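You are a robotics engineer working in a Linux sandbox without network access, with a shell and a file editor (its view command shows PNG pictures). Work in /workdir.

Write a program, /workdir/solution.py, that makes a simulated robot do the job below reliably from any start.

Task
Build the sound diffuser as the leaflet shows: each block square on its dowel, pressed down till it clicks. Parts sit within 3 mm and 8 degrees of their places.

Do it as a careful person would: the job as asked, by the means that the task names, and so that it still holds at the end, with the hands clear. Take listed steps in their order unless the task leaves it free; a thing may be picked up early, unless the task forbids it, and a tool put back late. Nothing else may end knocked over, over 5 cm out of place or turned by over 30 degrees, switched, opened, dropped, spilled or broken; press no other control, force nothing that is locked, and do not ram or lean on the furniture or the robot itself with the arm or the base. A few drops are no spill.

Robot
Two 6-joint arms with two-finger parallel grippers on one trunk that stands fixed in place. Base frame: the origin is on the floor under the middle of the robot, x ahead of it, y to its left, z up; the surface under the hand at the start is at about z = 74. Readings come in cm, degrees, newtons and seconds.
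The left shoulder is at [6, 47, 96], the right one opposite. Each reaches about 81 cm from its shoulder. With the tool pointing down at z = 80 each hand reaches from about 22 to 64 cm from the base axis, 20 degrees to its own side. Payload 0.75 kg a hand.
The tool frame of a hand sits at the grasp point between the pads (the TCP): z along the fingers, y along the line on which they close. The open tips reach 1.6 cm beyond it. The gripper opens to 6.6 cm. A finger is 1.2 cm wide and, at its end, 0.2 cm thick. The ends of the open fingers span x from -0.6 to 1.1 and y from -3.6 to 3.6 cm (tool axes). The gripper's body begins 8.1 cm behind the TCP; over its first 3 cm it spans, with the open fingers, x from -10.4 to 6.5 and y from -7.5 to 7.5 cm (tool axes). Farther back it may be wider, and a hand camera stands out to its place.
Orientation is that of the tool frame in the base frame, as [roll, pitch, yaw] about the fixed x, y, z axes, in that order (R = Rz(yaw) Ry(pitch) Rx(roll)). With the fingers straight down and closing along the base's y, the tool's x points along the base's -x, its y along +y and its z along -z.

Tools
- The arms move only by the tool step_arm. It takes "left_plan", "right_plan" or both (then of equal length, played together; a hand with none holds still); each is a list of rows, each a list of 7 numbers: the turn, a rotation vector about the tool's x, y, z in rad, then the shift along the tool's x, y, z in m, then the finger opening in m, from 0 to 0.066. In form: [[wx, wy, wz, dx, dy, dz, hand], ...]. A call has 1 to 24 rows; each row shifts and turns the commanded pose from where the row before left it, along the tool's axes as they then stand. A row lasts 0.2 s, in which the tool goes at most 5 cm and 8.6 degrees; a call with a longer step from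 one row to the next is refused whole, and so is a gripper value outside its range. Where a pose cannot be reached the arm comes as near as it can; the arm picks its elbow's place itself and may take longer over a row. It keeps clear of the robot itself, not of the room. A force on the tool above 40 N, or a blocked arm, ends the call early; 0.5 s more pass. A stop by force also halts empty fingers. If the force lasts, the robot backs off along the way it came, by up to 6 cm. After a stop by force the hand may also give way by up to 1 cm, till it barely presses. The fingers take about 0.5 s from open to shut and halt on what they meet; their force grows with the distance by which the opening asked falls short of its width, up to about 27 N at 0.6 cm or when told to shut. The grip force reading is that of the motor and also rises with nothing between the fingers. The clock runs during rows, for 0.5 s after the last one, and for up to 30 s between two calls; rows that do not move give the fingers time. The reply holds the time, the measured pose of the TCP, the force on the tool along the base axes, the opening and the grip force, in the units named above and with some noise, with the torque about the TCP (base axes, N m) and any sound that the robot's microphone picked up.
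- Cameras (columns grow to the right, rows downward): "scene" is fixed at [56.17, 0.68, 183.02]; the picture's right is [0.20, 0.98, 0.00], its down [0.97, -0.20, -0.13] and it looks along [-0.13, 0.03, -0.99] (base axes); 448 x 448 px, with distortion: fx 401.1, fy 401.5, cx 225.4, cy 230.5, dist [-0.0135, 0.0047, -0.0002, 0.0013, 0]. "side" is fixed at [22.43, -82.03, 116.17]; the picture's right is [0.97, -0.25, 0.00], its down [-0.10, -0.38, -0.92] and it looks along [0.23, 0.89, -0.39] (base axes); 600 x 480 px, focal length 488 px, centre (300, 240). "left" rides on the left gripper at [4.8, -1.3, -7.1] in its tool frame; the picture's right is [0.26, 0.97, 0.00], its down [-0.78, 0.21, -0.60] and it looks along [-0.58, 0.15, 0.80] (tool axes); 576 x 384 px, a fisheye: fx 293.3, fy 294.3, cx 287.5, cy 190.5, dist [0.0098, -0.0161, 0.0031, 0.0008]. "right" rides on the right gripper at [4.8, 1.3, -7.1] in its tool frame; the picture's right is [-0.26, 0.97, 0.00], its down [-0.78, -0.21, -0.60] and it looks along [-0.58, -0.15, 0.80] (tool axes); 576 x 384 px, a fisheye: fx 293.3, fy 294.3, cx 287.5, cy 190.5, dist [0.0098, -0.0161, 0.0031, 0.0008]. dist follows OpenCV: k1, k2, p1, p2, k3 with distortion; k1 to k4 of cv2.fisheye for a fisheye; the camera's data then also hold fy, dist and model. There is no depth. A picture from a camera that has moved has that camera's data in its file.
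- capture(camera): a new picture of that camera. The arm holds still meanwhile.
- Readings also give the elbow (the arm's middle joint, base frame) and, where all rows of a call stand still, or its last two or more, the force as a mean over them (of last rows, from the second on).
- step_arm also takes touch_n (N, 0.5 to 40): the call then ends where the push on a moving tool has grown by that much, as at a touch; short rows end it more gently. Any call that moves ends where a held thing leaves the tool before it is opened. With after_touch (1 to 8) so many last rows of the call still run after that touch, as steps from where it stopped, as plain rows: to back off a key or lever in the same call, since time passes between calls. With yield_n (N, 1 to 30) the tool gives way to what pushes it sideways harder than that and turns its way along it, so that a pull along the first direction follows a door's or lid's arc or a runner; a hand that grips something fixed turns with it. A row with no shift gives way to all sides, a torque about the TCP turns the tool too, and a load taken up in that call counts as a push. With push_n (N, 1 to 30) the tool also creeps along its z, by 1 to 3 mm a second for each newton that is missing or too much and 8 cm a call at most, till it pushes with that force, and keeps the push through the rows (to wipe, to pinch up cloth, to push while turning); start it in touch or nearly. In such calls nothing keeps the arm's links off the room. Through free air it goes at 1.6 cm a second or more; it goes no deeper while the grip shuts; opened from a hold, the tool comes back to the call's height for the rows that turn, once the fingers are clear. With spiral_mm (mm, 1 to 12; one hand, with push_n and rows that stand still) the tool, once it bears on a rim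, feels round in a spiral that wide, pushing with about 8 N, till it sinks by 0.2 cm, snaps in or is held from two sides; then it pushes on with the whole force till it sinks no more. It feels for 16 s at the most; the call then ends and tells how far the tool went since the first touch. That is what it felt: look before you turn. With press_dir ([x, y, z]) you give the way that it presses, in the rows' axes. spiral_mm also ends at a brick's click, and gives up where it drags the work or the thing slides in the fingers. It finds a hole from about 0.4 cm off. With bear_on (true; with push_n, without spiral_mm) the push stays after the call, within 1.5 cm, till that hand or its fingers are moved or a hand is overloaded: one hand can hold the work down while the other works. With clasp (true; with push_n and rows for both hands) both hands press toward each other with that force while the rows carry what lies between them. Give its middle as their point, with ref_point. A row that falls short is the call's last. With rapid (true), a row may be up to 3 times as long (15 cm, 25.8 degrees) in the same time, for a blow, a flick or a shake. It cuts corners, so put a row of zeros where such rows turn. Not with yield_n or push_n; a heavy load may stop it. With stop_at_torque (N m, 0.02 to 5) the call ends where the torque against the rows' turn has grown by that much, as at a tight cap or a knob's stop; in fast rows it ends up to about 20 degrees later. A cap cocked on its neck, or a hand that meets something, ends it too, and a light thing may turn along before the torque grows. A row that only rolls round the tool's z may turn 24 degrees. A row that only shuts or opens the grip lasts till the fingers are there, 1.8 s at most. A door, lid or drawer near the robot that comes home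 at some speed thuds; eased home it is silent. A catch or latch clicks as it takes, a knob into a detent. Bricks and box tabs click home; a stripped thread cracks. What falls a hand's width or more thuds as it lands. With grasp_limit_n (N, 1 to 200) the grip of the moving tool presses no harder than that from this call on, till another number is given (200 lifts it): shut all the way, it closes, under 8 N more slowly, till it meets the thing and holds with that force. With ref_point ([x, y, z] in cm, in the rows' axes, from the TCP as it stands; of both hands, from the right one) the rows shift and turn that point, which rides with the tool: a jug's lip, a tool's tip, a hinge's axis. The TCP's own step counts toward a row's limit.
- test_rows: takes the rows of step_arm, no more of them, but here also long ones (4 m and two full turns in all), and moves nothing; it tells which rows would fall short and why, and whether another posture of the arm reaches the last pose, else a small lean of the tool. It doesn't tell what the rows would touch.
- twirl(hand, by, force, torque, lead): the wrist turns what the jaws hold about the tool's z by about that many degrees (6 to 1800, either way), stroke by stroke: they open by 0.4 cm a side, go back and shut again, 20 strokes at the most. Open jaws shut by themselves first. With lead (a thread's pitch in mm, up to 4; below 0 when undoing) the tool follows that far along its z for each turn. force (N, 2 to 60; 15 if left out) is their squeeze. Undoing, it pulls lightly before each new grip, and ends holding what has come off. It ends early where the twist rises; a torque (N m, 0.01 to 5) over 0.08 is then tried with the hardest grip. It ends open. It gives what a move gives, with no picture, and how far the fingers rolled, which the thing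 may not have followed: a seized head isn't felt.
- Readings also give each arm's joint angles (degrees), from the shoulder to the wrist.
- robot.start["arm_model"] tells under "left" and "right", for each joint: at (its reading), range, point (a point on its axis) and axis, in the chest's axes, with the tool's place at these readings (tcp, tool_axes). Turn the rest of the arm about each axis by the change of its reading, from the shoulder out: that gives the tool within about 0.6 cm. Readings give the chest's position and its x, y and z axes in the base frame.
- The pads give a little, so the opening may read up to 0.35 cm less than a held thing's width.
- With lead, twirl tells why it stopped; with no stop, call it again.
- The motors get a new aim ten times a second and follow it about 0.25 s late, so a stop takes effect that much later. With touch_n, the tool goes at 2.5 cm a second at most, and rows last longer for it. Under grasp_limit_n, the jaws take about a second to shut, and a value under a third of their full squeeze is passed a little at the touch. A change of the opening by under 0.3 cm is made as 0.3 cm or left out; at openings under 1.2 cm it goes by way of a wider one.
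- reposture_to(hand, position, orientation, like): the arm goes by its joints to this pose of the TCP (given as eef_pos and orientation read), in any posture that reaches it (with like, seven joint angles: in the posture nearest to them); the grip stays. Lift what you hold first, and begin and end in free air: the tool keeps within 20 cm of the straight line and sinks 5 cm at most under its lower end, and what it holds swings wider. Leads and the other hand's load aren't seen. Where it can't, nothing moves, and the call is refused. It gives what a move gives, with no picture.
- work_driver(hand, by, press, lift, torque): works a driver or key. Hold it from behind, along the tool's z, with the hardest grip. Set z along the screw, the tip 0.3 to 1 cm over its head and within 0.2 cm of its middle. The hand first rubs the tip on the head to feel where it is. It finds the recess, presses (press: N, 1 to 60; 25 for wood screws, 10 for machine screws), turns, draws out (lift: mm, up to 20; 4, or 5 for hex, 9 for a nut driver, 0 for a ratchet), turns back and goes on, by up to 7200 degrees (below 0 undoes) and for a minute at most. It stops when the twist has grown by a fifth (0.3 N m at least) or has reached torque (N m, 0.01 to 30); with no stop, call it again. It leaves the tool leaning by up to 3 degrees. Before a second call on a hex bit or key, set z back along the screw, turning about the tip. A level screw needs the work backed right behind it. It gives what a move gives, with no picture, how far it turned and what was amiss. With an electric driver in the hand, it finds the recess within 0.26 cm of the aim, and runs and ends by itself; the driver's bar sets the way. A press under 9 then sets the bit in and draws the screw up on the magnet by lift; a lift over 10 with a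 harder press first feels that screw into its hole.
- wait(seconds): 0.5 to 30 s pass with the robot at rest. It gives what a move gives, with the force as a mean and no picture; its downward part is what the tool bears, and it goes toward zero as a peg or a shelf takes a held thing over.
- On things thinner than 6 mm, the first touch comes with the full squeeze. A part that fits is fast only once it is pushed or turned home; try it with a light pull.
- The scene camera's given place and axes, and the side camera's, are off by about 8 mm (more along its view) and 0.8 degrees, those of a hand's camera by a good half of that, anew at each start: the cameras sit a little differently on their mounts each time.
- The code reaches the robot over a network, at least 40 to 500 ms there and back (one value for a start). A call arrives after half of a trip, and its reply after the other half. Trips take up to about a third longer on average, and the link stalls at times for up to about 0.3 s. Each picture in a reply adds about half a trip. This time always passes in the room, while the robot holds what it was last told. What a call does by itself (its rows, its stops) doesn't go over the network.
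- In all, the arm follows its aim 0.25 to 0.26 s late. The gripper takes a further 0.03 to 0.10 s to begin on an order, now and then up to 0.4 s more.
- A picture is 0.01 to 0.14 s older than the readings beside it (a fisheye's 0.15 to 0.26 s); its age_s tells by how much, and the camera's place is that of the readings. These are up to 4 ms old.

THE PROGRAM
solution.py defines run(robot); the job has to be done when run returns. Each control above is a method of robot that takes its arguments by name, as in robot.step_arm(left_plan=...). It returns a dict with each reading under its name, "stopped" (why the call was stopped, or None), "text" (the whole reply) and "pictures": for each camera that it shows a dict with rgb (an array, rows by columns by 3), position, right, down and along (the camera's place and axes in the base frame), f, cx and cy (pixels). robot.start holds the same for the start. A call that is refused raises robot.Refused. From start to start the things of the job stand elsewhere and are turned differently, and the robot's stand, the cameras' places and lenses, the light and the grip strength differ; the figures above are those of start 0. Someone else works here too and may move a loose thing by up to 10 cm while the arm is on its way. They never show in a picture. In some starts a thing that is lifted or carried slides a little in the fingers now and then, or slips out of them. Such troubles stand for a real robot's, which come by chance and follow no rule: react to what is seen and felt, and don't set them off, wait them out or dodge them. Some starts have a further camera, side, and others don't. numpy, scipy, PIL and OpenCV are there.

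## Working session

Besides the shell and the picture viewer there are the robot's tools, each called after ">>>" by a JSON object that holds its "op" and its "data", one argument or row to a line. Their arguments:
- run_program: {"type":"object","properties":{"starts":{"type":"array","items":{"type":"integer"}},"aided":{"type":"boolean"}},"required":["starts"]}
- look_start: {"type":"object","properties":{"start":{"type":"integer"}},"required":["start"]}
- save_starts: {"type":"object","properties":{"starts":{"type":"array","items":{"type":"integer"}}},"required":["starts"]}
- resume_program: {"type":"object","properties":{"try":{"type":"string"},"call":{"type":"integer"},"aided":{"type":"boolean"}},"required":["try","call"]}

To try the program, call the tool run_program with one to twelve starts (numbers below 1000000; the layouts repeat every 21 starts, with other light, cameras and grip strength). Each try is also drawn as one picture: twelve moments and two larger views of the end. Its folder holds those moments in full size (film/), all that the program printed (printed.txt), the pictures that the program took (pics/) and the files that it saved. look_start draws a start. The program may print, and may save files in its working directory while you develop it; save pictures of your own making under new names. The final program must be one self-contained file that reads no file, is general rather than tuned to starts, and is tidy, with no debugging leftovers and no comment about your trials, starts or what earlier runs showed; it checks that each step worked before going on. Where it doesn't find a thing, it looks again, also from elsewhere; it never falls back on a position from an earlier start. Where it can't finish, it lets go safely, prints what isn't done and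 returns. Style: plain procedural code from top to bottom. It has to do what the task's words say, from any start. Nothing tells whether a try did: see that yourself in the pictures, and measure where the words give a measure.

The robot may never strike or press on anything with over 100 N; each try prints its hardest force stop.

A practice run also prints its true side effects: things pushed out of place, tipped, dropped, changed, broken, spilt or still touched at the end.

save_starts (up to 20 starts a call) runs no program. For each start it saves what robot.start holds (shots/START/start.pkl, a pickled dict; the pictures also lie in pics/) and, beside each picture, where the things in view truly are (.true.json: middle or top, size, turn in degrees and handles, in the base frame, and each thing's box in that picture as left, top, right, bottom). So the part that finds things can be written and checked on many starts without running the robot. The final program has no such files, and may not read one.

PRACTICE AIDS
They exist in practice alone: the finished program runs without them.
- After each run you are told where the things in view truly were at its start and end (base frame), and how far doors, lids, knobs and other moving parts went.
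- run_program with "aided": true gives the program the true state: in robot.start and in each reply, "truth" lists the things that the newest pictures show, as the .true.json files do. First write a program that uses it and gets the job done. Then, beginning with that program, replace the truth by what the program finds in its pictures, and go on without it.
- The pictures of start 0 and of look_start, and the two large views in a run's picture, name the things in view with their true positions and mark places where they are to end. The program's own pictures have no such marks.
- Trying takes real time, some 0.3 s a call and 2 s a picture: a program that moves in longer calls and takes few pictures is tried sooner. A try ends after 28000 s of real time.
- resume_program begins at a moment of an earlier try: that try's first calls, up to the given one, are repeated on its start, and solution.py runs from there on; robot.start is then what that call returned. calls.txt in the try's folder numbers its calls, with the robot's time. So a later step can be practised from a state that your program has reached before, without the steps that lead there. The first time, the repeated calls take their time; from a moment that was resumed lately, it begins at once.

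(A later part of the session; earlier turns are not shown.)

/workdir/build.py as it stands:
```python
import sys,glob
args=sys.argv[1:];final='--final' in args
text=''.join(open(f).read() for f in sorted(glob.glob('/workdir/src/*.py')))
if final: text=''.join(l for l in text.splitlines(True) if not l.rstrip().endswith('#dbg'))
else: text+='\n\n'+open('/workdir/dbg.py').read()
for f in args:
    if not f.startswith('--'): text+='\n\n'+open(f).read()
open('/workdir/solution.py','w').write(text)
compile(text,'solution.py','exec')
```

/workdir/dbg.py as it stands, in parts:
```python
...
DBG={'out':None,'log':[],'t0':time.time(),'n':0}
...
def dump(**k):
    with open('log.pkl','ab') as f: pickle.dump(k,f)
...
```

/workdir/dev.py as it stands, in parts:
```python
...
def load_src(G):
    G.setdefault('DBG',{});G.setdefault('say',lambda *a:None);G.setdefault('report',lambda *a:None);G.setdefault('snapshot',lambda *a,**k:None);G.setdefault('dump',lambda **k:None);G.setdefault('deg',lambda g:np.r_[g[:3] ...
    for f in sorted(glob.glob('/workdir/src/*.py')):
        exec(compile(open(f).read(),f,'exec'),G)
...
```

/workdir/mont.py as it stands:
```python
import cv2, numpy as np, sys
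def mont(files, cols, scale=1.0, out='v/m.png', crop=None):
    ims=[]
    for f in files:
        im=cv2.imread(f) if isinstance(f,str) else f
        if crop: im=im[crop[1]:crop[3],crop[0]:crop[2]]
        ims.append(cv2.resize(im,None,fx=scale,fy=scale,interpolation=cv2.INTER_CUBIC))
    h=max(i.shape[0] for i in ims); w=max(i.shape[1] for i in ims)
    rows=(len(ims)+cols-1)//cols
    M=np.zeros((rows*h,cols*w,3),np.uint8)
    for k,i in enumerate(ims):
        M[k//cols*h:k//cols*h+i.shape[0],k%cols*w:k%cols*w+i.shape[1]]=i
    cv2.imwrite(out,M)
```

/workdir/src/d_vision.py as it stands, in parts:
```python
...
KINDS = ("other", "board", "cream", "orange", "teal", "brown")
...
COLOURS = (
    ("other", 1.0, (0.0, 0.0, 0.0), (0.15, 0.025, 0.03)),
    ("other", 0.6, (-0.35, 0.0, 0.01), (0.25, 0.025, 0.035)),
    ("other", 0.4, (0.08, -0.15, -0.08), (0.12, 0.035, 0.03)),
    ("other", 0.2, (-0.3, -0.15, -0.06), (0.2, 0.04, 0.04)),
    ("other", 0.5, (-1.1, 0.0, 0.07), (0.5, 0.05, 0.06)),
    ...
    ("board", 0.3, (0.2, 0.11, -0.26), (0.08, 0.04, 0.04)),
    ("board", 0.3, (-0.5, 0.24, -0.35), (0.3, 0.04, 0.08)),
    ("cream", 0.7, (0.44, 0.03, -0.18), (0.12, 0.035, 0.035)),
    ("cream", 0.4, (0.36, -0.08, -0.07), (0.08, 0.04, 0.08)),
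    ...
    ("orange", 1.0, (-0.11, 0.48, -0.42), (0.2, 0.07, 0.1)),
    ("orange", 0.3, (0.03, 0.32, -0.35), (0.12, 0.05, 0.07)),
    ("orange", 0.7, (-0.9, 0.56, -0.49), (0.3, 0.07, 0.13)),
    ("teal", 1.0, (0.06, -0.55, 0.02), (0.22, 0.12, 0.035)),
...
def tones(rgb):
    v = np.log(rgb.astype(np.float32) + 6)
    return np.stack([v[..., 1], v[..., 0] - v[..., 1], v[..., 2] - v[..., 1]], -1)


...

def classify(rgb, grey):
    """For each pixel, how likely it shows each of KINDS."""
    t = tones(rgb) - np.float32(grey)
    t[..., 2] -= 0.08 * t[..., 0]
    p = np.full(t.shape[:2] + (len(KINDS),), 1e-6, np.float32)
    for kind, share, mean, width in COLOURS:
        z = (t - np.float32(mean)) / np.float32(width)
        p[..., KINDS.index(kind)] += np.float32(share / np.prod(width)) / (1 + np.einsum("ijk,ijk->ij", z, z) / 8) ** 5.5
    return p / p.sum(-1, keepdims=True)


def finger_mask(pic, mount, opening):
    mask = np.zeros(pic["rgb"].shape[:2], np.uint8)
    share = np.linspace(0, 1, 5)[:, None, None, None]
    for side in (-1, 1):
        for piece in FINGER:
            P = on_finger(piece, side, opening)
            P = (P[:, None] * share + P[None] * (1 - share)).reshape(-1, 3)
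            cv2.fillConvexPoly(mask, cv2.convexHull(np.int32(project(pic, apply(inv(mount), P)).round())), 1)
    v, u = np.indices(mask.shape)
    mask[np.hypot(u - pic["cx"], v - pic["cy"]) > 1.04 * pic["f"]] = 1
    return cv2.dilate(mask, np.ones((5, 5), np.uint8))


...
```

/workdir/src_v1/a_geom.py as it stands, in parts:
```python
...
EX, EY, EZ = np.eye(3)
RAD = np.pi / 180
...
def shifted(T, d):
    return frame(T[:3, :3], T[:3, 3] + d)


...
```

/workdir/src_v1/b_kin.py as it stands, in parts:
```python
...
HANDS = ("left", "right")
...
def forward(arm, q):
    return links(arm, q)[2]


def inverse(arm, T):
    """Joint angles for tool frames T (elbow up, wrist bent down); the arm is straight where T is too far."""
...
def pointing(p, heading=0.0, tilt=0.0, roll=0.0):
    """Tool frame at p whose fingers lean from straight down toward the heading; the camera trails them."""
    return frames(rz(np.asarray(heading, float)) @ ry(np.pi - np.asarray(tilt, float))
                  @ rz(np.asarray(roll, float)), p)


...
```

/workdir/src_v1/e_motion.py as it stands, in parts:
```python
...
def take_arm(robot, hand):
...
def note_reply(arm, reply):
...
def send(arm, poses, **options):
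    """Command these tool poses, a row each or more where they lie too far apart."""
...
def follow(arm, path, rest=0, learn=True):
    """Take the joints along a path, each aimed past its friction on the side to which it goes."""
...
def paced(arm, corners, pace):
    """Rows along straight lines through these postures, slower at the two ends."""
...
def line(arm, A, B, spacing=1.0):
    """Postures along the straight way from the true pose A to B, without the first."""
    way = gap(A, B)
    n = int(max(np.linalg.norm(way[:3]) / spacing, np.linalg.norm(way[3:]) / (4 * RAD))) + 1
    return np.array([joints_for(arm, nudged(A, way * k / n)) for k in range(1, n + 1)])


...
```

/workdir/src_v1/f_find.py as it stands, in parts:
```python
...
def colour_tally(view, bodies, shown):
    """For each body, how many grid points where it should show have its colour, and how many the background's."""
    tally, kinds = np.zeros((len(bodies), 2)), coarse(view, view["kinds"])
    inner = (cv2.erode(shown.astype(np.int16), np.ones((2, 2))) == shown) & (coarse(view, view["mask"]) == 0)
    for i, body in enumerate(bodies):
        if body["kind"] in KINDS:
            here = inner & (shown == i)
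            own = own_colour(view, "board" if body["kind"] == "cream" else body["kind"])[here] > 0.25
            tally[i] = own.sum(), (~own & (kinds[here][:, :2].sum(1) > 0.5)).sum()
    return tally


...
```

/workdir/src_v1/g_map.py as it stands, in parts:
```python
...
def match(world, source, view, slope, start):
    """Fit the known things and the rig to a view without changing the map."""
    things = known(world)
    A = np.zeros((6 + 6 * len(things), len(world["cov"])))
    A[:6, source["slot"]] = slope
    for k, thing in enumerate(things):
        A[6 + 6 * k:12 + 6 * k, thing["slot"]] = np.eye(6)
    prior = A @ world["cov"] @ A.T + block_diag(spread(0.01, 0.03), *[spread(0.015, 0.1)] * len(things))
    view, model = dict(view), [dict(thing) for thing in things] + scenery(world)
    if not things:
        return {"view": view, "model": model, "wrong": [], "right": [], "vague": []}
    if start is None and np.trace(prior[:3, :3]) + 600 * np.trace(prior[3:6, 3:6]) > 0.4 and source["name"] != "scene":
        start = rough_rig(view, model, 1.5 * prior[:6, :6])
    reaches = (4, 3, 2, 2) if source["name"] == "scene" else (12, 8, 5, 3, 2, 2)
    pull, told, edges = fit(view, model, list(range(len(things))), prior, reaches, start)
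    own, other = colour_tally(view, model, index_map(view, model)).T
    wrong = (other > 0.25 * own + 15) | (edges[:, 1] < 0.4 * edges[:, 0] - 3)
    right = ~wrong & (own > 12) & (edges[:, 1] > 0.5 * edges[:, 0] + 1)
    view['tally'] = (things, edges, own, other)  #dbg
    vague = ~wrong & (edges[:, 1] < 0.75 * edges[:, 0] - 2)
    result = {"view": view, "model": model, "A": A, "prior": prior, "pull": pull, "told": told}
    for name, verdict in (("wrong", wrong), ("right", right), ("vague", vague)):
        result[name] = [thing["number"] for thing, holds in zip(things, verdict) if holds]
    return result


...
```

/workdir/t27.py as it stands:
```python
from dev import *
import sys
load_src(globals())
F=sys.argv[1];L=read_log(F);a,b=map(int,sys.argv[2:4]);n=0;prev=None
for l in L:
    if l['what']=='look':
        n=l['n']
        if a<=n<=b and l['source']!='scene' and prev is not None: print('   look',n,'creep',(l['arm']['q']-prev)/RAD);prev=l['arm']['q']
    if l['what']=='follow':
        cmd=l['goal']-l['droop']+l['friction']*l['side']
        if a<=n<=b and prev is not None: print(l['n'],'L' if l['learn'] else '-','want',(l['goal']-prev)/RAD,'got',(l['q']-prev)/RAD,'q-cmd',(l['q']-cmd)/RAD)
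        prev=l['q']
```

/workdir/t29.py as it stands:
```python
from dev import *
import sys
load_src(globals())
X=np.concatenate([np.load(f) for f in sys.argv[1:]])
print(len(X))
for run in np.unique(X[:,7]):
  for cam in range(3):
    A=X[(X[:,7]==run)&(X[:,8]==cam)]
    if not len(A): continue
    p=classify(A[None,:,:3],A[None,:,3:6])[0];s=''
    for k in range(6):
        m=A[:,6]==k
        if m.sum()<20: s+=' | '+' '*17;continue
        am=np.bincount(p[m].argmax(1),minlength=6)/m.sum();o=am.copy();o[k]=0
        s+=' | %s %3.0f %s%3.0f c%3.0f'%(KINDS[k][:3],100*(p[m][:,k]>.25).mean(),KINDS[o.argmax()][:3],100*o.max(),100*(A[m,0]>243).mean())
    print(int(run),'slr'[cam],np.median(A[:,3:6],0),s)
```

View /workdir/v/a.png

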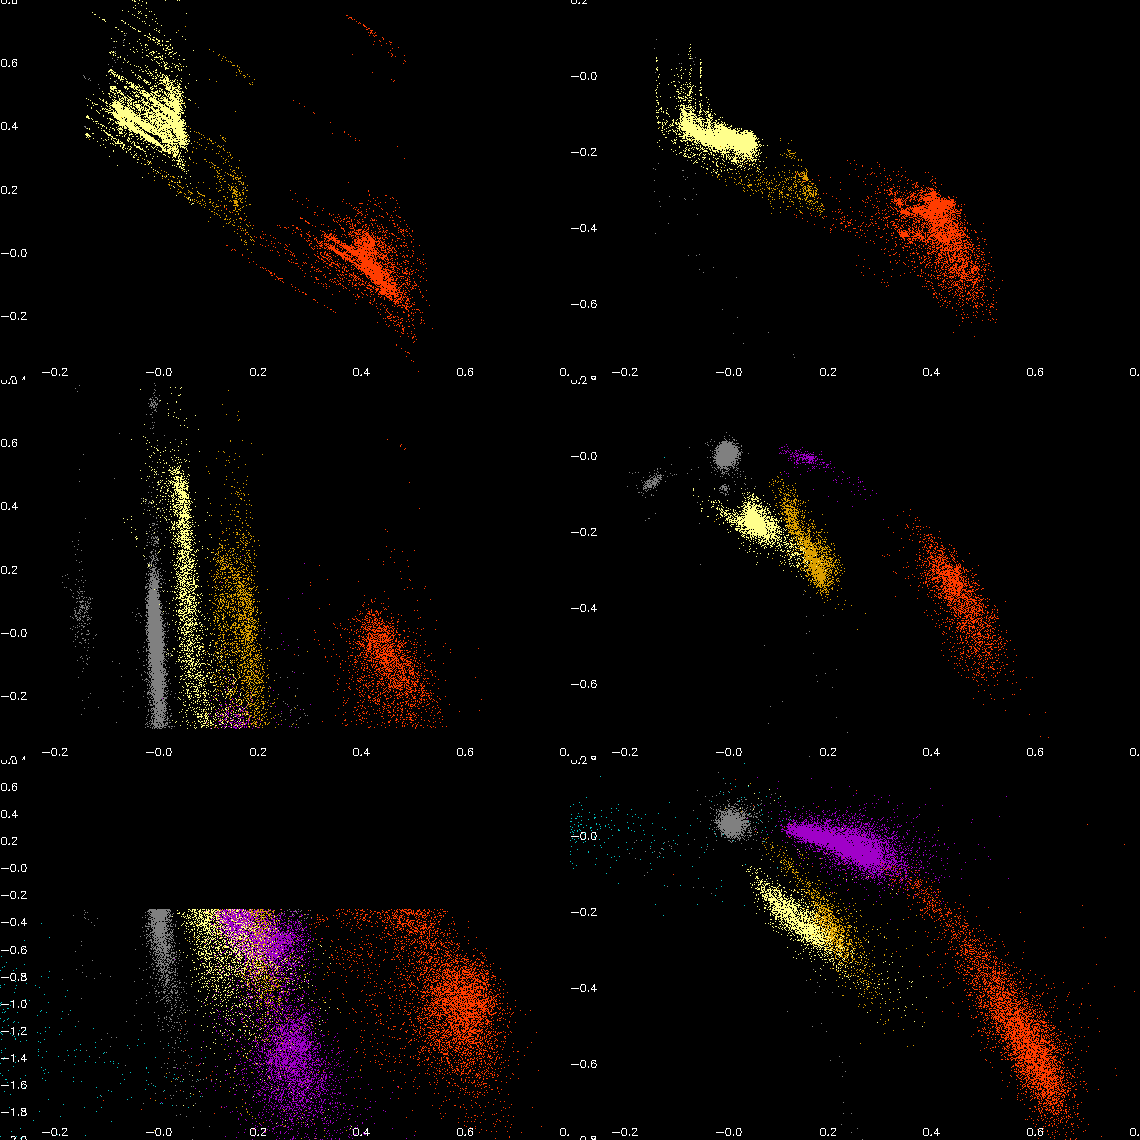

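```bash
cd /workdir; python3 - <<'EOF'
s=open('/workdir/src/d_vision.py').read()
old=s[s.index('def classify'):s.index('def finger_mask')]
new='''def classify(rgb, grey):
    """For each pixel, how likely it shows each of KINDS; where red is overexposed, it may be redder than it looks."""
    t, clipped = tones(rgb) - np.float32(grey), rgb[..., 0] > 246
    t[..., 2] -= 0.08 * t[..., 0]
    p = np.full(t.shape[:2] + (len(KINDS),), 1e-6, np.float32)
    for kind, share, mean, width in COLOURS:
        z = (t - np.float32(mean)) / np.float32(width)
        z[clipped, 1] = np.maximum(z[clipped, 1] + 0.7, 0)
        weight = np.where(clipped, width[1] / 0.05, 1).astype(np.float32) * np.float32(share / np.prod(width))
        p[..., KINDS.index(kind)] += weight / (1 + np.einsum("ijk,ijk->ij", z, z) / 8) ** 5.5
    return p / p.sum(-1, keepdims=True)


'''
s=s.replace(old,new)
s=s.replace('''    ("board", 0.3, (-0.5, 0.24, -0.35), (0.3, 0.04, 0.08)),
''','''    ("board", 0.25, (-0.2, 0.125, -0.14), (0.25, 0.02, 0.045)),
    ("board", 0.3, (-0.5, 0.22, -0.29), (0.3, 0.04, 0.09)),
''')
s=s.replace('''    ("orange", 0.3, (0.03, 0.32, -0.35), (0.12, 0.05, 0.07)),
''','''    ("orange", 0.4, (0.03, 0.36, -0.34), (0.12, 0.05, 0.07)),
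    ("orange", 0.2, (-0.5, 0.44, -0.23), (0.35, 0.045, 0.06)),
''')
open('/workdir/src/d_vision.py','w').write(s)
EOF
python3 t29.py px13.npy | cut -c1-4,26-
```

```text
3797
100   | oth 100 boa  0 c  0 | boa 100 bro  1 c  0 | cre 100 oth  1 c  0 | ora 100 oth  0 c  0 | tea 100 oth  0 c  0 | bro 100 oth  0 c  0
100   | oth  99 ora  2 c  0 | boa  99 ora  0 c  0 | cre  82 boa 28 c  5 | ora  99 bro  1 c  1 | tea  99 oth  1 c  0 | bro 100 oth  0 c  0
100   | oth  99 ora  1 c  0 | boa  88 bro 14 c  1 | cre  86 boa 15 c 17 | ora  96 bro  4 c  6 | tea  98 oth  2 c  0 | bro  97 boa  3 c  0
101   | oth 100 cre  0 c  0 | boa 100 oth  0 c  0 | cre 100 oth  0 c  3 | ora 100 oth  0 c  0 | tea 100 oth  0 c  0 | bro 100 oth  0 c  0
101   | oth  99 ora  1 c  0 | boa  99 bro  2 c  0 | cre  64 boa 40 c 13 | ora 100 bro  0 c 14 | tea  99 oth  1 c  0 | bro 100 oth  0 c  0
101   | oth 100 ora  0 c  0 | boa  96 bro  6 c  3 | cre  93 boa  8 c 12 | ora  99 bro  1 c  5 | tea 100 oth  0 c  0 | bro  99 oth  1 c  0
102   | oth 100 cre  0 c  0 | boa 100 oth  0 c  0 | cre 100 oth  0 c  0 | ora 100 oth  0 c  0 | tea 100 oth  0 c  0 | bro 100 oth  0 c  0
102   | oth  99 ora  2 c  0 | boa  96 bro  3 c  0 | cre  81 boa 22 c 14 | ora  99 bro  1 c 10 | tea  98 oth  2 c  0 | bro  99 boa  0 c  0
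102   | oth 100 tea  0 c  0 | boa  96 bro  4 c  0 | cre  65 boa 42 c  1 | ora 100 bro  0 c  0 | tea 100 oth  0 c  0 | bro  99 oth  1 c  0
103   | oth 100 boa  0 c  0 | boa 100 bro  0 c  0 | cre 100 boa  0 c 18 | ora 100 oth  0 c  0 | tea 100 oth  0 c  0 | bro 100 oth  0 c  0
103   | oth 100 cre  0 c  0 | boa  99 bro  1 c  1 | cre  80 boa 24 c 13 | ora 100 bro  0 c  6 | tea 100 oth  0 c  0 | bro 100 oth  1 c  0
103   | oth 100 ora  0 c  0 | boa  99 ora  1 c  0 | cre  66 boa 37 c  6 | ora 100 oth  0 c  7 | tea 100 oth  0 c  0 | bro  98 oth  2 c  0
104   | oth 100 boa  0 c  0 | boa 100 oth  0 c  0 | cre 100 boa  0 c  0 | ora  99 bro  1 c  0 | tea 100 oth  0 c  0 | bro 100 ora  0 c  0
104   | oth  99 ora  1 c  0 | boa  99 bro  1 c  0 | cre  85 boa 20 c  2 | ora  96 bro  7 c  0 | tea  97 oth  3 c  0 | bro 100 oth  0 c  0
104   | oth  99 ora  1 c  0 | boa  94 bro  5 c  0 | cre  79 boa 27 c 15 | ora 100 boa  0 c  3 | tea 100 oth  1 c  0 | bro  99 oth  1 c  0
105   | oth 100 cre  0 c  0 | boa  94 bro  3 c  0 | cre  98 oth  3 c 60 | ora  98 bro  2 c 15 | tea 100 oth  0 c  0 | bro 100 oth  0 c  0
105   | oth  99 ora  0 c  0 | boa  98 ora  2 c  1 | cre  71 boa 38 c 17 | ora 100 bro  0 c  5 | tea 100 oth  1 c  0 | bro 100 boa  0 c  0
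105   | oth 100 boa  0 c  0 | boa  97 bro  3 c  3 | cre  88 boa 18 c 21 | ora  98 bro  1 c 20 | tea  99 oth  2 c  0 | bro 100 oth  0 c  0
106   | oth  99 cre  1 c  0 | boa 100 bro  1 c  0 | cre  99 oth  2 c  0 | ora  98 bro  2 c  0 | tea 100 oth  0 c  0 | bro 100 oth  0 c  0
106   | oth  99 ora  0 c  0 | boa  92 bro  9 c  0 | cre  82 boa 23 c  0 | ora 100 boa  0 c  0 | tea  99 oth  1 c  0 | bro  99 oth  1 c  0
106   | oth  99 ora  1 c  0 | boa  98 oth  1 c  0 | cre  86 boa 21 c  2 | ora 100 bro  0 c  0 | tea  99 oth  1 c  0 | bro  99 oth  1 c  0
107   | oth  99 cre  1 c  1 | boa  96 bro  6 c  0 | cre 100 oth  1 c 11 | ora  98 bro  2 c  0 | tea 100 oth  0 c  0 | bro 100 oth  0 c  0
107   | oth 100 ora  1 c  0 | boa  98 bro  4 c  0 | cre  78 boa 32 c  0 | ora 100 bro  0 c  0 | tea  99 oth  1 c  0 | bro 100 oth  0 c  0
107   | oth 100 bro  0 c  0 | boa  98 bro  1 c  1 | cre  69 boa 37 c 16 | ora  99 bro  1 c  7 | tea  96 oth  4 c  0 | bro 100 oth  0 c  0
108   | oth 100 cre  0 c  0 | boa 100 cre  1 c  0 | cre  99 oth  2 c 51 | ora  98 bro  3 c 18 | tea 100 oth  0 c  0 | bro 100 oth  0 c  0
108   | oth  99 ora  1 c  0 | boa  99 ora  1 c  7 | cre  73 boa 38 c 15 | ora  98 bro  2 c 16 | tea 100 oth  0 c  0 | bro 100 oth  0 c  0
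108   | oth 100 ora  0 c  0 | boa  98 bro  1 c  5 | cre  80 boa 26 c 21 | ora 100 bro  0 c 10 | tea  99 oth  1 c  0 | bro 100 oth  1 c  0
109   | oth  99 ora  0 c  0 | boa 100 cre  1 c  7 | cre  97 boa  3 c 85 | ora 100 oth  0 c 71 | tea 100 oth  0 c  0 | bro 100 oth  0 c  0
109   | oth 100 ora  0 c  0 | boa  99 ora  2 c 35 | cre  66 boa 40 c 20 | ora  99 bro  1 c 25 | tea 100 oth  0 c  0 | bro 100 oth  0 c  0
109   | oth 100 oth  0 c  0 | boa  99 ora  3 c 18 | cre  68 boa 36 c 17 | ora  99 boa  0 c 22 | tea  99 oth  2 c  0 | bro  99 oth  3 c  0
```

```bash
cd /workdir; python3 - <<'EOF'
s=open('/workdir/src/f_find.py').read()
s=s.replace('''            tally[i] = own.sum(), (~own & (kinds[here][:, :2].sum(1) > 0.5)).sum()
''','''            other = kinds[here][:, 0] + kinds[here][:, 1] * (body["kind"] != "orange") > 0.5
            tally[i] = own.sum(), (~own & other).sum()
''')
open('/workdir/src/f_find.py','w').write(s)
s=open('/workdir/src/g_map.py').read()
s=s.replace('''    wrong = (other > 0.25 * own + 15) | (edges[:, 1] < 0.4 * edges[:, 0] - 3)
''','''    wrong = (other > 0.25 * own + 15) & (edges[:, 1] < 0.85 * edges[:, 0] + 3) | (edges[:, 1] < 0.4 * edges[:, 0] - 3)
''')
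open('/workdir/src/g_map.py','w').write(s)
EOF
python3 t26.py runs/013_*; grep -n "FETCH\|level\|line up\|press\|SETBACK\|heard" runs/013_start102/out.txt | sed -n 1,70p | cut -c1-170
```

```text
411 looks 719
1.3 256 ok 0.55 drift ok [1.23 1.98] z ok [-7.73 -5.92 -4.27] fz ok [0.49 1.3  2.5 ]
    fail: drift [1.27 2.68 4.13] z [-2.13 -1.09 -0.49  0.04  1.51] fz [ 1.4   3.68  5.6   7.72 11.6 ] final lateral [1.23 2.48 4.18]
2.5 82 ok 0.95 drift ok [1.04 2.03] z ok [-8.69 -6.54 -4.62] fz ok [-0.04  1.1   2.01]
    fail: drift [2.94 3.18 3.6 ] z [-2.16 -0.51  0.37  0.93  1.83] fz [ 0.34  0.88  4.25  8.55 11.31] final lateral [2.78 3.48 3.78]
5.0 73 ok 0.92 drift ok [1.2  2.02] z ok [-8.15 -6.3  -4.38] fz ok [-0.1   0.9   1.97]
    fail: drift [0.87 2.01 3.85] z [-2.73 -2.49 -2.21 11.88 18.58] fz [ 0.83  0.95  1.3  21.52 28.2 ] final lateral [1.28 2.39 7.99]
32:  FETCH (0, 1) cream [57.35 37.74 75.25] [-0. -0.  1.] cost 3.0 left grip [0.   0.18 0.86] [ 0.    0.21 -0.98] [-0.   -0.98 -0.21] clock 53.5
48:    line up [0.  0.  1.8] read [ 0.27 -0.95 -1.33] seen [ 1.78 -0.57  2.45] turn [-0.   0.   0.1] [-3.6  1.5 -1.7]
52:    line up [0.  0.  1.8] read [-0.35 -0.48 -1.61] seen [ 0.32 -0.3  -1.22] turn [ 0.4 -0.1  0.1] [ 6.7 -4.3 -1.5]
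53:    level 1.3 foot [ 0.29 -0.61  6.73] [ 1.1 -1.9  1.1]
54:      ['heard: snap']
55:    press 8 z 77.09 [ 5.2 -2.7 10.2] 1
58:  FETCH (2, 3) cream [ 57.36 -16.26  75.25] [-0.  0.  1.] cost 6.0 right grip [-0.   -0.17  1.06] [ 0.    0.57 -0.82] [-0.   -0.82 -0.57] clock 93.4
77:    line up [0.  0.  1.8] read [-0.24  0.36 -0.53] seen [ 0.4   0.93 -0.19] turn [-0.1  0.   0.1] [ 5.7  6.3 -2.8]
81:    line up [0.  0.  1.8] read [-0.99 -0.42 -0.8 ] seen [2.11 1.27 2.16] turn [-0.3  0.2  0.4] [-3.2 -2.1  0.5]
85:    line up [0.  0.  1.8] read [-1.86 -1.75 -3.  ] seen [1.14 0.25 2.4 ] turn [0.1 0.1 0.2] [-6.4 -6.8  1.2]
86:    level 1.3 foot [ 2.08  1.87 13.05] [1.7 1.9 3.1]
90:    line up [0.  0.  1.8] read [0.5  0.27 0.77] seen [0.56 0.27 1.07] turn [-0.   0.2  0.1] [ 6.8  7.4 -3.2]
91:    level 1.3 foot [ 1.79  2.06 13.03] [-2.8 -4.2  2.4]
95:    line up [-0.03 -0.06  1.8 ] read [0.06 0.29 0.48] seen [-0.1   0.06  0.63] turn [-0.2  0.   0. ] [ 4.8  4.1 -0.3]
96:    level 1.3 foot [ 0.65  1.57 11.55] [-7.7 -6.5  3.3]
100:    line up [-0.09 -0.    1.8 ] read [-0.04 -0.63  0.12] seen [-0.05 -0.2   0.47] turn [ 0.1  0.1 -0.2] [-1.4 -1.3  1.3]
101:    level 1.3 foot [-0.44  1.88 11.78] [-7.7 -7.2  3.3]
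102:SETBACK the block does not go onto its dowel 148.4
111:    line up [0.  0.  1.8] read [ 0.25  0.15 -0.28] seen [0.48 0.17 0.37] turn [-0.2  0.  -0. ] [ 1.1  2.  -2.5]
112:    level 1.3 foot [ 0.39  2.09 11.66] [-5.1 -4.8  2.8]
116:    line up [0.  0.  1.8] read [ 0.38  0.42 -1.26] seen [ 0.52  0.45 -0.96] turn [-0.   0.   0.2] [ 8.3  7.5 -2. ]
117:    level 1.3 foot [-0.72  1.17  8.54] [-2.4 -1.8  1.7]
118:    press 8 z 77.58 [ 1.4  1.6 12.5] 0
119:    press 14 z 77.57 [-0.7  0.2 17.1] 0
120:    press 20 z 77.58 [ 3.3  4.4 18.9] 0
129:    press 12 z 79.58 [ 1.5  2.  12. ] 0
130:      ['heard: snap']
131:    press 20 z 79.49 [ 2.5  4.2 17.9] 1
133:  FETCH (3, 2) cream [ 47.15 -11.78  75.25] [-0.  0.  1.] cost 7.2 right grip [-0.01  0.    0.87] [ 0.41  0.   -0.91] [-0.91  0.   -0.41] clock 188.8
150:  FETCH (3, 2) cream [34.14 10.8  75.25] [-0. -0.  1.] cost 3.0 left grip [0.35 0.   0.8 ] [ 0.  0. -1.] [-1.  0. -0.] clock 212.3
167:    line up [0.  0.  1.8] read [-1.37  0.7  -0.45] seen [-1.23 -0.45 -0.48] turn [ 0.1 -0.2 -0.2] [-1.7  1.  -1.9]
171:    line up [0.  0.  1.8] read [ 0.36  0.35 -0.05] seen [ 0.41  0.49 -0.  ] turn [-0.2  0.2  0.2] [-3.6  2.7 -0.1]
172:    level 1.3 foot [-0.9  -0.71  6.28] [-1.9  1.2  1.6]
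173:    press 8 z 77.28 [-2.8  3.6 11. ] 0
174:      ['heard: snap']
175:    press 14 z 77.19 [ 0.1 -0.6 17.3] 1
178:  FETCH (3, 0) cream [52.2  -2.27 75.25] [-0.  0.  1.] cost 8.7 right grip [0.   0.01 1.07] [-0.   -0.41 -0.91] [ 0.    0.91 -0.41] clock 254.0
195:  FETCH (3, 0) cream [33.98 10.96 75.25] [-0. -0.  1.] cost 3.0 left grip [0.   0.35 0.8 ] [ 0.  0. -1.] [-0. -1. -0.] clock 284.3
212:    line up [0.  0.  1.8] read [-1.06  0.2  -0.32] seen [-0.43  0.38  0.25] turn [ 0.1 -0.2 -0.4] [-1.1  0.9 -0.5]
213:    level 1.3 foot [ 1.75 -0.81 11.68] [-1.   2.5 15.2]
217:    line up [0.  0.  1.8] read [-0.06  0.01 -1.38] seen [-0.77  0.36 -1.12] turn [ 0.1 -0.2  0.1] [ 1.5 -0.7 -2.9]
218:    level 1.3 foot [ 1.61 -1.29 12.52] [-4.5  4.2  9.9]
222:    line up [ 0.17 -0.04  1.8 ] read [ 0.67 -0.25  0.59] seen [0.23 0.3  0.86] turn [ 0.2 -0.3  0. ] [ 4.2 -2.9 -2.7]
223:    level 1.3 foot [ 3.09 -0.44 13.24] [-2.   2.3 17.1]
227:    line up [0.01 0.15 1.8 ] read [-0.21  0.49 -0.88] seen [-0.56  0.72 -0.76] turn [-0.4 -0.8 -0. ] [ 0.2  0.4 -2.6]
231:    line up [0.01 0.15 1.8 ] read [-0.41  0.37 -0.71] seen [-0.94  0.64 -0.45] turn [ 0.  -0.1 -0.1] [ 4.3 -3.6 -2.4]
235:    line up [0.01 0.15 1.8 ] read [ 0.31 -0.12  0.29] seen [0.01 0.2  0.33] turn [-0.   0.2 -0.1] [-2.5  3.1  1. ]
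236:    level 1.3 foot [ 0.68  0.09 11.1 ] [-4.   2.9  7.5]
237:SETBACK the block does not go onto its dowel 341.2
246:    line up [0.  0.  1.8] read [-1.08  0.75 -0.32] seen [-0.2   0.61 -0.57] turn [-0.   0.2 -0. ] [ 4.7 -3.9 -1.9]
247:    level 1.3 foot [-0.24  0.06  6.21] [-2.7  2.2  0.9]
248:    press 8 z 77.26 [-1.1 -0.5 10.3] 0
249:      ['heard: snap']
250:    press 14 z 77.16 [ 4.  -1.9 18.5] 1
256:  FETCH (0, 3) orange [45.47 36.57 76.  ] [0.09 1.   0.  ] cost 1.8 left grip [ 0.32 -0.    1.11] [-0.71  0.   -0.71] [ 0.71 -0.   -0.71] clock 364.9
272:    line up [0.  0.  1.8] read [ 0.2  -0.29  1.24] seen [ 0.71  0.68 -0.17] turn [-0.6  0.2 -0.3] [-5.1  2.3  0.5]
276:    line up [0.  0.  1.8] read [-0.01  0.06 -2.15] seen [ 0.03  1.38 -2.94] turn [-0.1 -0.  -0.1] [ 3.6 -1.  -2.3]
280:    line up [0.  0.  1.8] read [ 0.04 -1.02  0.51] seen [0.66 0.44 0.18] turn [ 0.6 -0.2  0.1] [ 2.2 -1.6 -2.1]
281:    level 1.3 foot [-0.25 -0.3   6.92] [-6.2  3.3  1.6]
282:    press 8 z 78.85 [ 2.  -0.9  9.2] 0
283:      ['heard: snap']
284:    press 14 z 78.75 [-1.6 -0.5 14.2] 1
287:  FETCH (3, 3) orange [58.96 -6.27 76.  ] [-0.08 -1.   -0.  ] cost 3.5 right grip [-0.75  0.    1.9 ] [ 0.57 -0.   -0.82] [ 0.82 -0.    0.57] clock 410.4
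305:    line up [-0.08 -0.08  3.  ] read [0.69 1.21 1.76] seen [-0.89 -2.19 -2.78] turn [ 0.5 -0.2  0.2] [ 4.8  5.5 -1.6]
309:    line up [-0.08 -0.08  3.  ] read [-0.62 -0.98 -1.35] seen [-1.5  -0.2   0.01] turn [ 0.1 -0.3 -0.1] [-2.  -2.5 -1.6]
313:    line up [-0.08 -0.08  3.  ] read [-1.6   0.07 -0.51] seen [-1.15 -1.71 -1.24] turn [ 0.3 -0.1 -0.2] [ 4.1  3.7 -1.9]
317:    line up [-0.08 -0.08  3.  ] read [-1.12 -0.91  0.19] seen [-0.05 -0.45  1.1 ] turn [ 0.1  0.  -0.2] [ 0.2  0.9 -1.4]
318:    level 2.5 foot [-1.02 -0.82 16.94] [-0.4 -0.1  2. ]
322:    line up [0.  0.  1.8] read [-0.13 -0.13 -0.29] seen [-0.98 -0.5  -0.2 ] turn [-0.  -0.2 -0.1] [-1.1 -1.8 -0.8]
326:    line up [0.  0.  1.8] read [0.43 0.53 0.56] seen [-0.22 -0.05  0.21] turn [-0.1  0.  -0.1] [-2.3 -2.6  0.7]/workdir/t26.py:15: RuntimeWarning: Mean of empty slice.
  print(lv,len(A),'ok',ok.mean().round(2),'drift ok',np.percentile(d[ok],[50,90]),'z ok',np.percentile(A[ok,5]-lv*10,[5,50,95]),'fz ok',np.percentile(A[ok,8],[5,50,95]))
numpy/_core/_methods.py:144: RuntimeWarning: invalid value encountered in scalar divide
  ret = ret.dtype.type(ret / rcount)
Traceback (most recent call last):
  File "/workdir/t26.py", line 15, in <module>
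    print(lv,len(A),'ok',ok.mean().round(2),'drift ok',np.percentile(d[ok],[50,90]),'z ok',np.percentile(A[ok,5]-lv*10,[5,50,95]),'fz ok',np.percentile(A[ok,8],[5,50,95]))
                                                       ~~~~~~~~~~~~~^^^^^^^^^^^^^^^
IndexError: index -1 is out of bounds for axis 0 with size 0
```

```bash
cd /workdir; python3 t27.py runs/013_start102 14 22 | cut -c1-200
```

```text
   look 14 creep [-0.08  0.05  0.2   0.13 -0.06 -0.17]
2 L want [ 0.21  0.66  0.23 -0.29  0.3   0.44] got [ 0.34  0.46  0.31 -0.69  0.65  0.67] q-cmd [-0.08 -0.3  -0.88  0.16  0.35 -0.07]
1 L want [-0.12  0.36 -0.1   0.4  -0.53 -0.28] got [-0.01  0.45 -0.52  0.14 -0.09 -0.16] q-cmd [ 0.14 -0.12 -0.6  -0.16  1.11  0.26]
1 L want [-0.11 -0.09  0.53  0.26 -0.44 -0.12] got [ 0.    0.01  0.48  0.19 -0.87 -0.27] q-cmd [ 0.2   1.97 -0.96 -0.12  0.48  0.05]
1 L want [-0.11 -0.1  -0.06  0.08  0.4   0.16] got [-0.1  -0.07 -0.76  0.06  0.83  0.22] q-cmd [ 0.15  1.9  -0.9  -0.1   0.62 -0.12]
   look 15 creep [-0.11  0.13 -0.31  0.14  0.29 -0.18]
1 L want [ 0.03 -0.28  1.06  0.07 -0.76 -0.04] got [ 0.09 -0.12  0.24 -0.01 -0.41  0.21] q-cmd [ 0.02  2.04 -1.77 -0.17  1.18  0.36]
1 L want [-0.05 -0.12  0.78  0.09 -0.32 -0.26] got [-0.02 -0.02  0.84  0.2  -0.59 -0.35] q-cmd [ 0.17  2.07 -1.31  0.03  0.75  0.05]
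   look 16 creep [-0.11  0.05 -0.14  0.09  0.2  -0.19]
3 - want [ 0.15  0.97  0.19 -0.38 -1.07  0.2 ] got [ 0.14  0.64  0.68 -0.12 -1.66  0.37] q-cmd [-0.08 -0.38 -0.85  0.48  0.29 -0.02]
2 - want [ 0.03  0.98 -0.43 -0.19 -0.13 -0.33] got [ 0.09  0.78 -0.35 -0.39 -0.49 -0.11] q-cmd [ 0.03 -0.25 -0.39  0.02  0.51  0.33]
5 - want [-0.01 -3.46 -0.42 -0.41  3.79  0.84] got [-0.02 -3.08 -0.33 -0.46  3.31  1.2 ] q-cmd [ 0.02  2.4  -0.38  0.16 -0.04  0.17]
   look 17 creep [-0.11  0.06 -0.2   0.05  0.23 -0.05]
20 L want [-37.65 -83.75  67.3  -10.15  23.03  54.62] got [-38.29 -85.43  68.73  -9.33  22.07  53.79] q-cmd [-0.49  0.34  0.1   1.04 -0.51 -1.03]
22 L want [ 46.96  77.11 -43.61 -44.21 -49.23  83.25] got [ 47.36  77.69 -43.84 -44.26 -49.07  83.91] q-cmd [ 0.   -0.52 -0.18  0.45  0.14 -0.01]
   look 19 creep [-0.   -0.06  0.07  0.1   0.02  0.02]
2 L want [-0.21 -0.9   1.19 -1.83  0.23  1.71] got [ 0.01 -0.2   0.65 -1.47  0.3   1.49] q-cmd [ 0.08  1.82 -0.61  0.84 -0.33 -0.59]
   look 20 creep [ 0.   -0.09  0.14  0.09 -0.04  0.01]
4 L want [-0.18  3.49  0.03 -4.13 -2.62  4.82] got [ 0.    3.47 -0.15 -3.66 -2.26  4.6 ] q-cmd [ 0.16 -0.56  0.17  1.13  0.45 -0.7 ]
5 L want [-0.   -3.52  0.35  2.38  1.83 -3.52] got [ 0.05 -3.12  0.25  2.32  1.6  -3.06] q-cmd [-0.08  1.89 -0.46  0.28 -0.46  0.23]
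   look 21 creep [-0.01 -0.1   0.11  0.17 -0.02 -0.06]
20 L want [   5.89   16.77  -36.31   74.92   14.4  -139.06] got [   6.08   17.11  -36.73   74.17   14.9  -138.79] q-cmd [ 0.06 -0.06 -0.78 -0.44  0.71  0.29]
   look 22 creep [-0.05  0.05 -0.09  0.15 -0.06 -0.07]
1 L want [-0.27 -1.67  4.03  1.93 -2.83 -2.07] got [-0.01 -1.19  3.85  1.61 -2.93 -2.04] q-cmd [ 0.25  2.31 -0.77 -0.34  0.37  0.19]
1 L want [-0.26 -0.24  0.16  0.4  -0.17 -0.16] got [-0.14 -0.    0.01  0.02  0.02 -0.05] q-cmd [ 0.24  2.32 -0.83 -0.56  0.61  0.3 ]
1 L want [-0.12 -0.23  0.15  0.38 -0.18 -0.12] got [-0.06 -0.17  0.13  0.35 -0.28 -0.01] q-cmd [ 0.24  2.27 -0.78 -0.38  0.43  0.35]
```

```bash
cd /workdir; cat > e8.py <<'EOF'
def run(robot):
    log=[]
    def rec(tag,arm,cmd): log.append((tag,arm['name'],cmd.copy(),arm['q'].copy(),DBG['clock'],arm['force'].copy()))
    def wait(arm,cmd,tag,n=1):
        for _ in range(n):
            note_reply(arm,robot.wait(seconds=0.5));rec(tag+'w',arm,cmd)
    arms=[take_arm(robot,h) for h in HANDS]
    arm=arms[0]
    for pi,T in enumerate([pointing([42,16,92],-40*RAD,12*RAD),pointing([50,12,92],-30*RAD,35*RAD,0.4)]):
        q0=inverse(arm,T);follow(arm,paced(arm,[arm['q'],q0],3.0),1,False)
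        cmd=q0.copy()
        def go(d,tag,rows=1):
            nonlocal cmd
            send(arm,forward(arm,np.array([cmd+d*(k+1)/rows for k in range(rows)])));cmd=cmd+d;rec(tag,arm,cmd)
        go(np.zeros(6),'z')
        # all joints: big step then creep
        for s in (1,-1,1):
            go(s*np.array([2,3,2,2,2,2])*RAD*(1 if pi==0 else -1),'big',3);wait(arm,cmd,'big',5)
        for j,st,n in ((1,.25,14),(2,.12,14),(4,.1,14),(0,.06,12),(3,.1,12)):
            for s in (-1,1):
                for k in range(n): go(np.eye(6)[j]*s*st*RAD,'j%d'%j)
                wait(arm,cmd,'j%d'%j,2)
        # vertical creeping
        for rep in range(2):
            T0=forward(arm,cmd)
            for s,n in ((-1,14),(1,14)):
                for k in range(n):
                    T0=shifted(T0,s*0.25*EZ);go(inverse(arm,T0)-cmd,'v',1+rep)
                wait(arm,cmd,'v',2)
    pickle.dump(log,open('e8.pkl','wb'))
EOF
python3 build.py e8.py
```

```text
(no output)
```

>>> {"op": "run_program", "data": {
  "starts": [102,105],
  "aided": true
}}

```text
start 102: the program ran to its end; ended at 485 s after 472 calls; force stops 0; side effects: none; picture: runs/014_start102/film.png
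truly, at the start (base frame, cm): diffuser board middle [49.5, 12.0, 74.6], turned -90.0 degrees; cream diffuser block middle [57.0, 36.3, 75.2], turned 99.0 degrees; cream diffuser block middle [46.6, -12.3, 75.2], turned 45.0 degrees; cream diffuser block middle [56.2, -17.2, 75.2], turned 171.0 degrees; cream diffuser block middle [51.7, -2.9, 75.2], turned -137.0 degrees; orange diffuser block middle [45.3, 35.6, 76.0], turned 85.0 degrees; orange diffuser block middle [31.3, 3.6, 76.0], turned 80.0 degrees; orange diffuser block middle [32.3, 37.7, 76.0], turned -165.0 degrees; orange diffuser block middle [58.4, -6.9, 76.0], turned -95.0 degrees; teal diffuser block middle [67.1, 37.8, 76.0], turned -58.0 degrees; teal diffuser block middle [32.1, 17.4, 76.0], turned -6.0 degrees; teal diffuser block middle [37.2, 29.5, 76.0], turned -150.0 degrees; teal diffuser block middle [31.7, -7.1, 76.0], turned -48.0 degrees; brown diffuser block middle [55.1, 26.8, 76.0], turned 148.0 degrees; brown diffuser block middle [55.8, 47.9, 76.0], turned 168.0 degrees; brown diffuser block middle [41.6, -1.2, 76.0], turned 162.0 degrees
truly, at the end (base frame, cm): diffuser board middle [49.5, 12.0, 74.6], turned -90.0 degrees; cream diffuser block middle [57.0, 36.3, 75.2], turned 99.0 degrees; cream diffuser block middle [46.6, -12.3, 75.2], turned 45.0 degrees; cream diffuser block middle [56.2, -17.2, 75.2], turned 171.0 degrees; cream diffuser block middle [51.7, -2.9, 75.2], turned -137.0 degrees; orange diffuser block middle [45.3, 35.6, 76.0], turned 85.0 degrees; orange diffuser block middle [31.3, 3.6, 76.0], turned 80.0 degrees; orange diffuser block middle [32.3, 37.7, 76.0], turned -165.0 degrees; orange diffuser block middle [58.4, -6.9, 76.0], turned -95.0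 degrees; teal diffuser block middle [67.1, 37.8, 76.0], turned -58.0 degrees; teal diffuser block middle [32.1, 17.4, 76.0], turned -6.0 degrees; teal diffuser block middle [37.2, 29.5, 76.0], turned -150.0 degrees; teal diffuser block middle [31.7, -7.1, 76.0], turned -48.0 degrees; brown diffuser block middle [55.1, 26.8, 76.0], turned 148.0 degrees; brown diffuser block middle [55.8, 47.9, 76.0], turned 168.0 degrees; brown diffuser block middle [41.6, -1.2, 76.0], turned 162.0 degrees

start 105: the program ran to its end; ended at 448 s after 472 calls; force stops 0; side effects: none; picture: runs/014_start105/film.png
truly, at the start (base frame, cm): diffuser board middle [42.7, 4.4, 74.6], turned 87.0 degrees; cream diffuser block middle [35.7, 18.4, 75.2], turned -78.0 degrees; cream diffuser block middle [33.8, -11.7, 75.2], turned -101.0 degrees; cream diffuser block middle [34.9, -29.9, 75.2], turned 162.0 degrees; cream diffuser block middle [47.6, -28.6, 75.2], turned 134.0 degrees; orange diffuser block middle [34.1, 26.0, 76.0], turned -125.0 degrees; orange diffuser block middle [56.0, 21.7, 76.0], turned 171.0 degrees; orange diffuser block middle [44.7, 22.9, 76.0], turned -23.0 degrees; orange diffuser block middle [44.7, -11.0, 76.0], turned 59.0 degrees; teal diffuser block middle [56.9, 33.9, 76.0], turned -8.0 degrees; teal diffuser block middle [33.4, -20.4, 76.0], turned -67.0 degrees; teal diffuser block middle [61.1, 10.5, 76.0], turned 64.0 degrees; teal diffuser block middle [71.2, -25.0, 76.0], turned -13.0 degrees; brown diffuser block middle [58.9, -7.9, 76.0], turned 55.0 degrees; brown diffuser block middle [34.3, 36.1, 76.0], turned 130.0 degrees; brown diffuser block middle [48.9, -19.6, 76.0], turned 24.0 degrees
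truly, at the end (base frame, cm): diffuser board middle [42.7, 4.4, 74.6], turned 87.0 degrees; cream diffuser block middle [35.7, 18.4, 75.2], turned -78.0 degrees; cream diffuser block middle [33.8, -11.7, 75.2], turned -101.0 degrees; cream diffuser block middle [34.9, -29.9, 75.2], turned 162.0 degrees; cream diffuser block middle [47.6, -28.6, 75.2], turned 134.0 degrees; orange diffuser block middle [34.1, 26.0, 76.0], turned -125.0 degrees; orange diffuser block middle [56.0, 21.7, 76.0], turned 171.0 degrees; orange diffuser block middle [44.7, 22.9, 76.0], turned -23.0 degrees; orange diffuser block middle [44.7, -11.0, 76.0], turned 59.0 degrees; teal diffuser block middle [56.9, 33.9, 76.0], turned -8.0 degrees; teal diffuser block middle [33.4, -20.4, 76.0], turned -67.0 degrees; teal diffuser block middle [61.1, 10.5, 76.0], turned 64.0 degrees; teal diffuser block middle [71.2, -25.0, 76.0], turned -13.0 degrees; brown diffuser block middle [58.9, -7.9, 76.0], turned 55.0 degrees; brown diffuser block middle [34.3, 36.1, 76.0], turned 130.0 degrees; brown diffuser block middle [48.9, -19.6, 76.0], turned 24.0 degrees
```

```bash
cd /workdir; cat > t31.py <<'EOF'
from dev import *
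import sys
load_src(globals())
L=pickle.load(open(sys.argv[1]+'/e8.pkl','rb'))
# plot q-cmd0 and cmd for every joint vs index
H=150;W=1180;im=np.full((H*6,W,3),255,np.uint8)
a,b=int(sys.argv[2]),int(sys.argv[3]);L=L[a:b]
C=np.array([l[2] for l in L])/RAD;Q=np.array([l[3] for l in L])/RAD
for j in range(6):
    d=Q[:,j]-C[:,j];m=np.median(d);sc=H/(4.5 if j==1 else 2.4)
    for v in np.arange(-3,3,.25): 
        y=int(H*j+H/2-(v-m)*sc)
        if H*j<y<H*j+H: cv2.line(im,(0,y),(W,y),(200,200,200) if v%1 else (120,120,120));cv2.putText(im,'%.1f'%v,(0,y),0,.3,(0,0,0)) if v%.5==0 else 0
    cv2.line(im,(0,H*j),(W,H*j),(0,0,0),2)
    for k in range(1,len(L)):
        x=int(20+k*(W-25)/len(L));dc=C[k,j]-C[k-1,j]
        col=(0,0,255) if dc>.02 else (255,0,0) if dc<-.02 else (0,160,0)
        cv2.circle(im,(x,int(H*j+H/2-(d[k]-m)*sc)),2,col,-1)
cv2.imwrite('v/a.png',im)
EOF
python3 t31.py runs/014_start102 0 236
```

```text
(no output)
```

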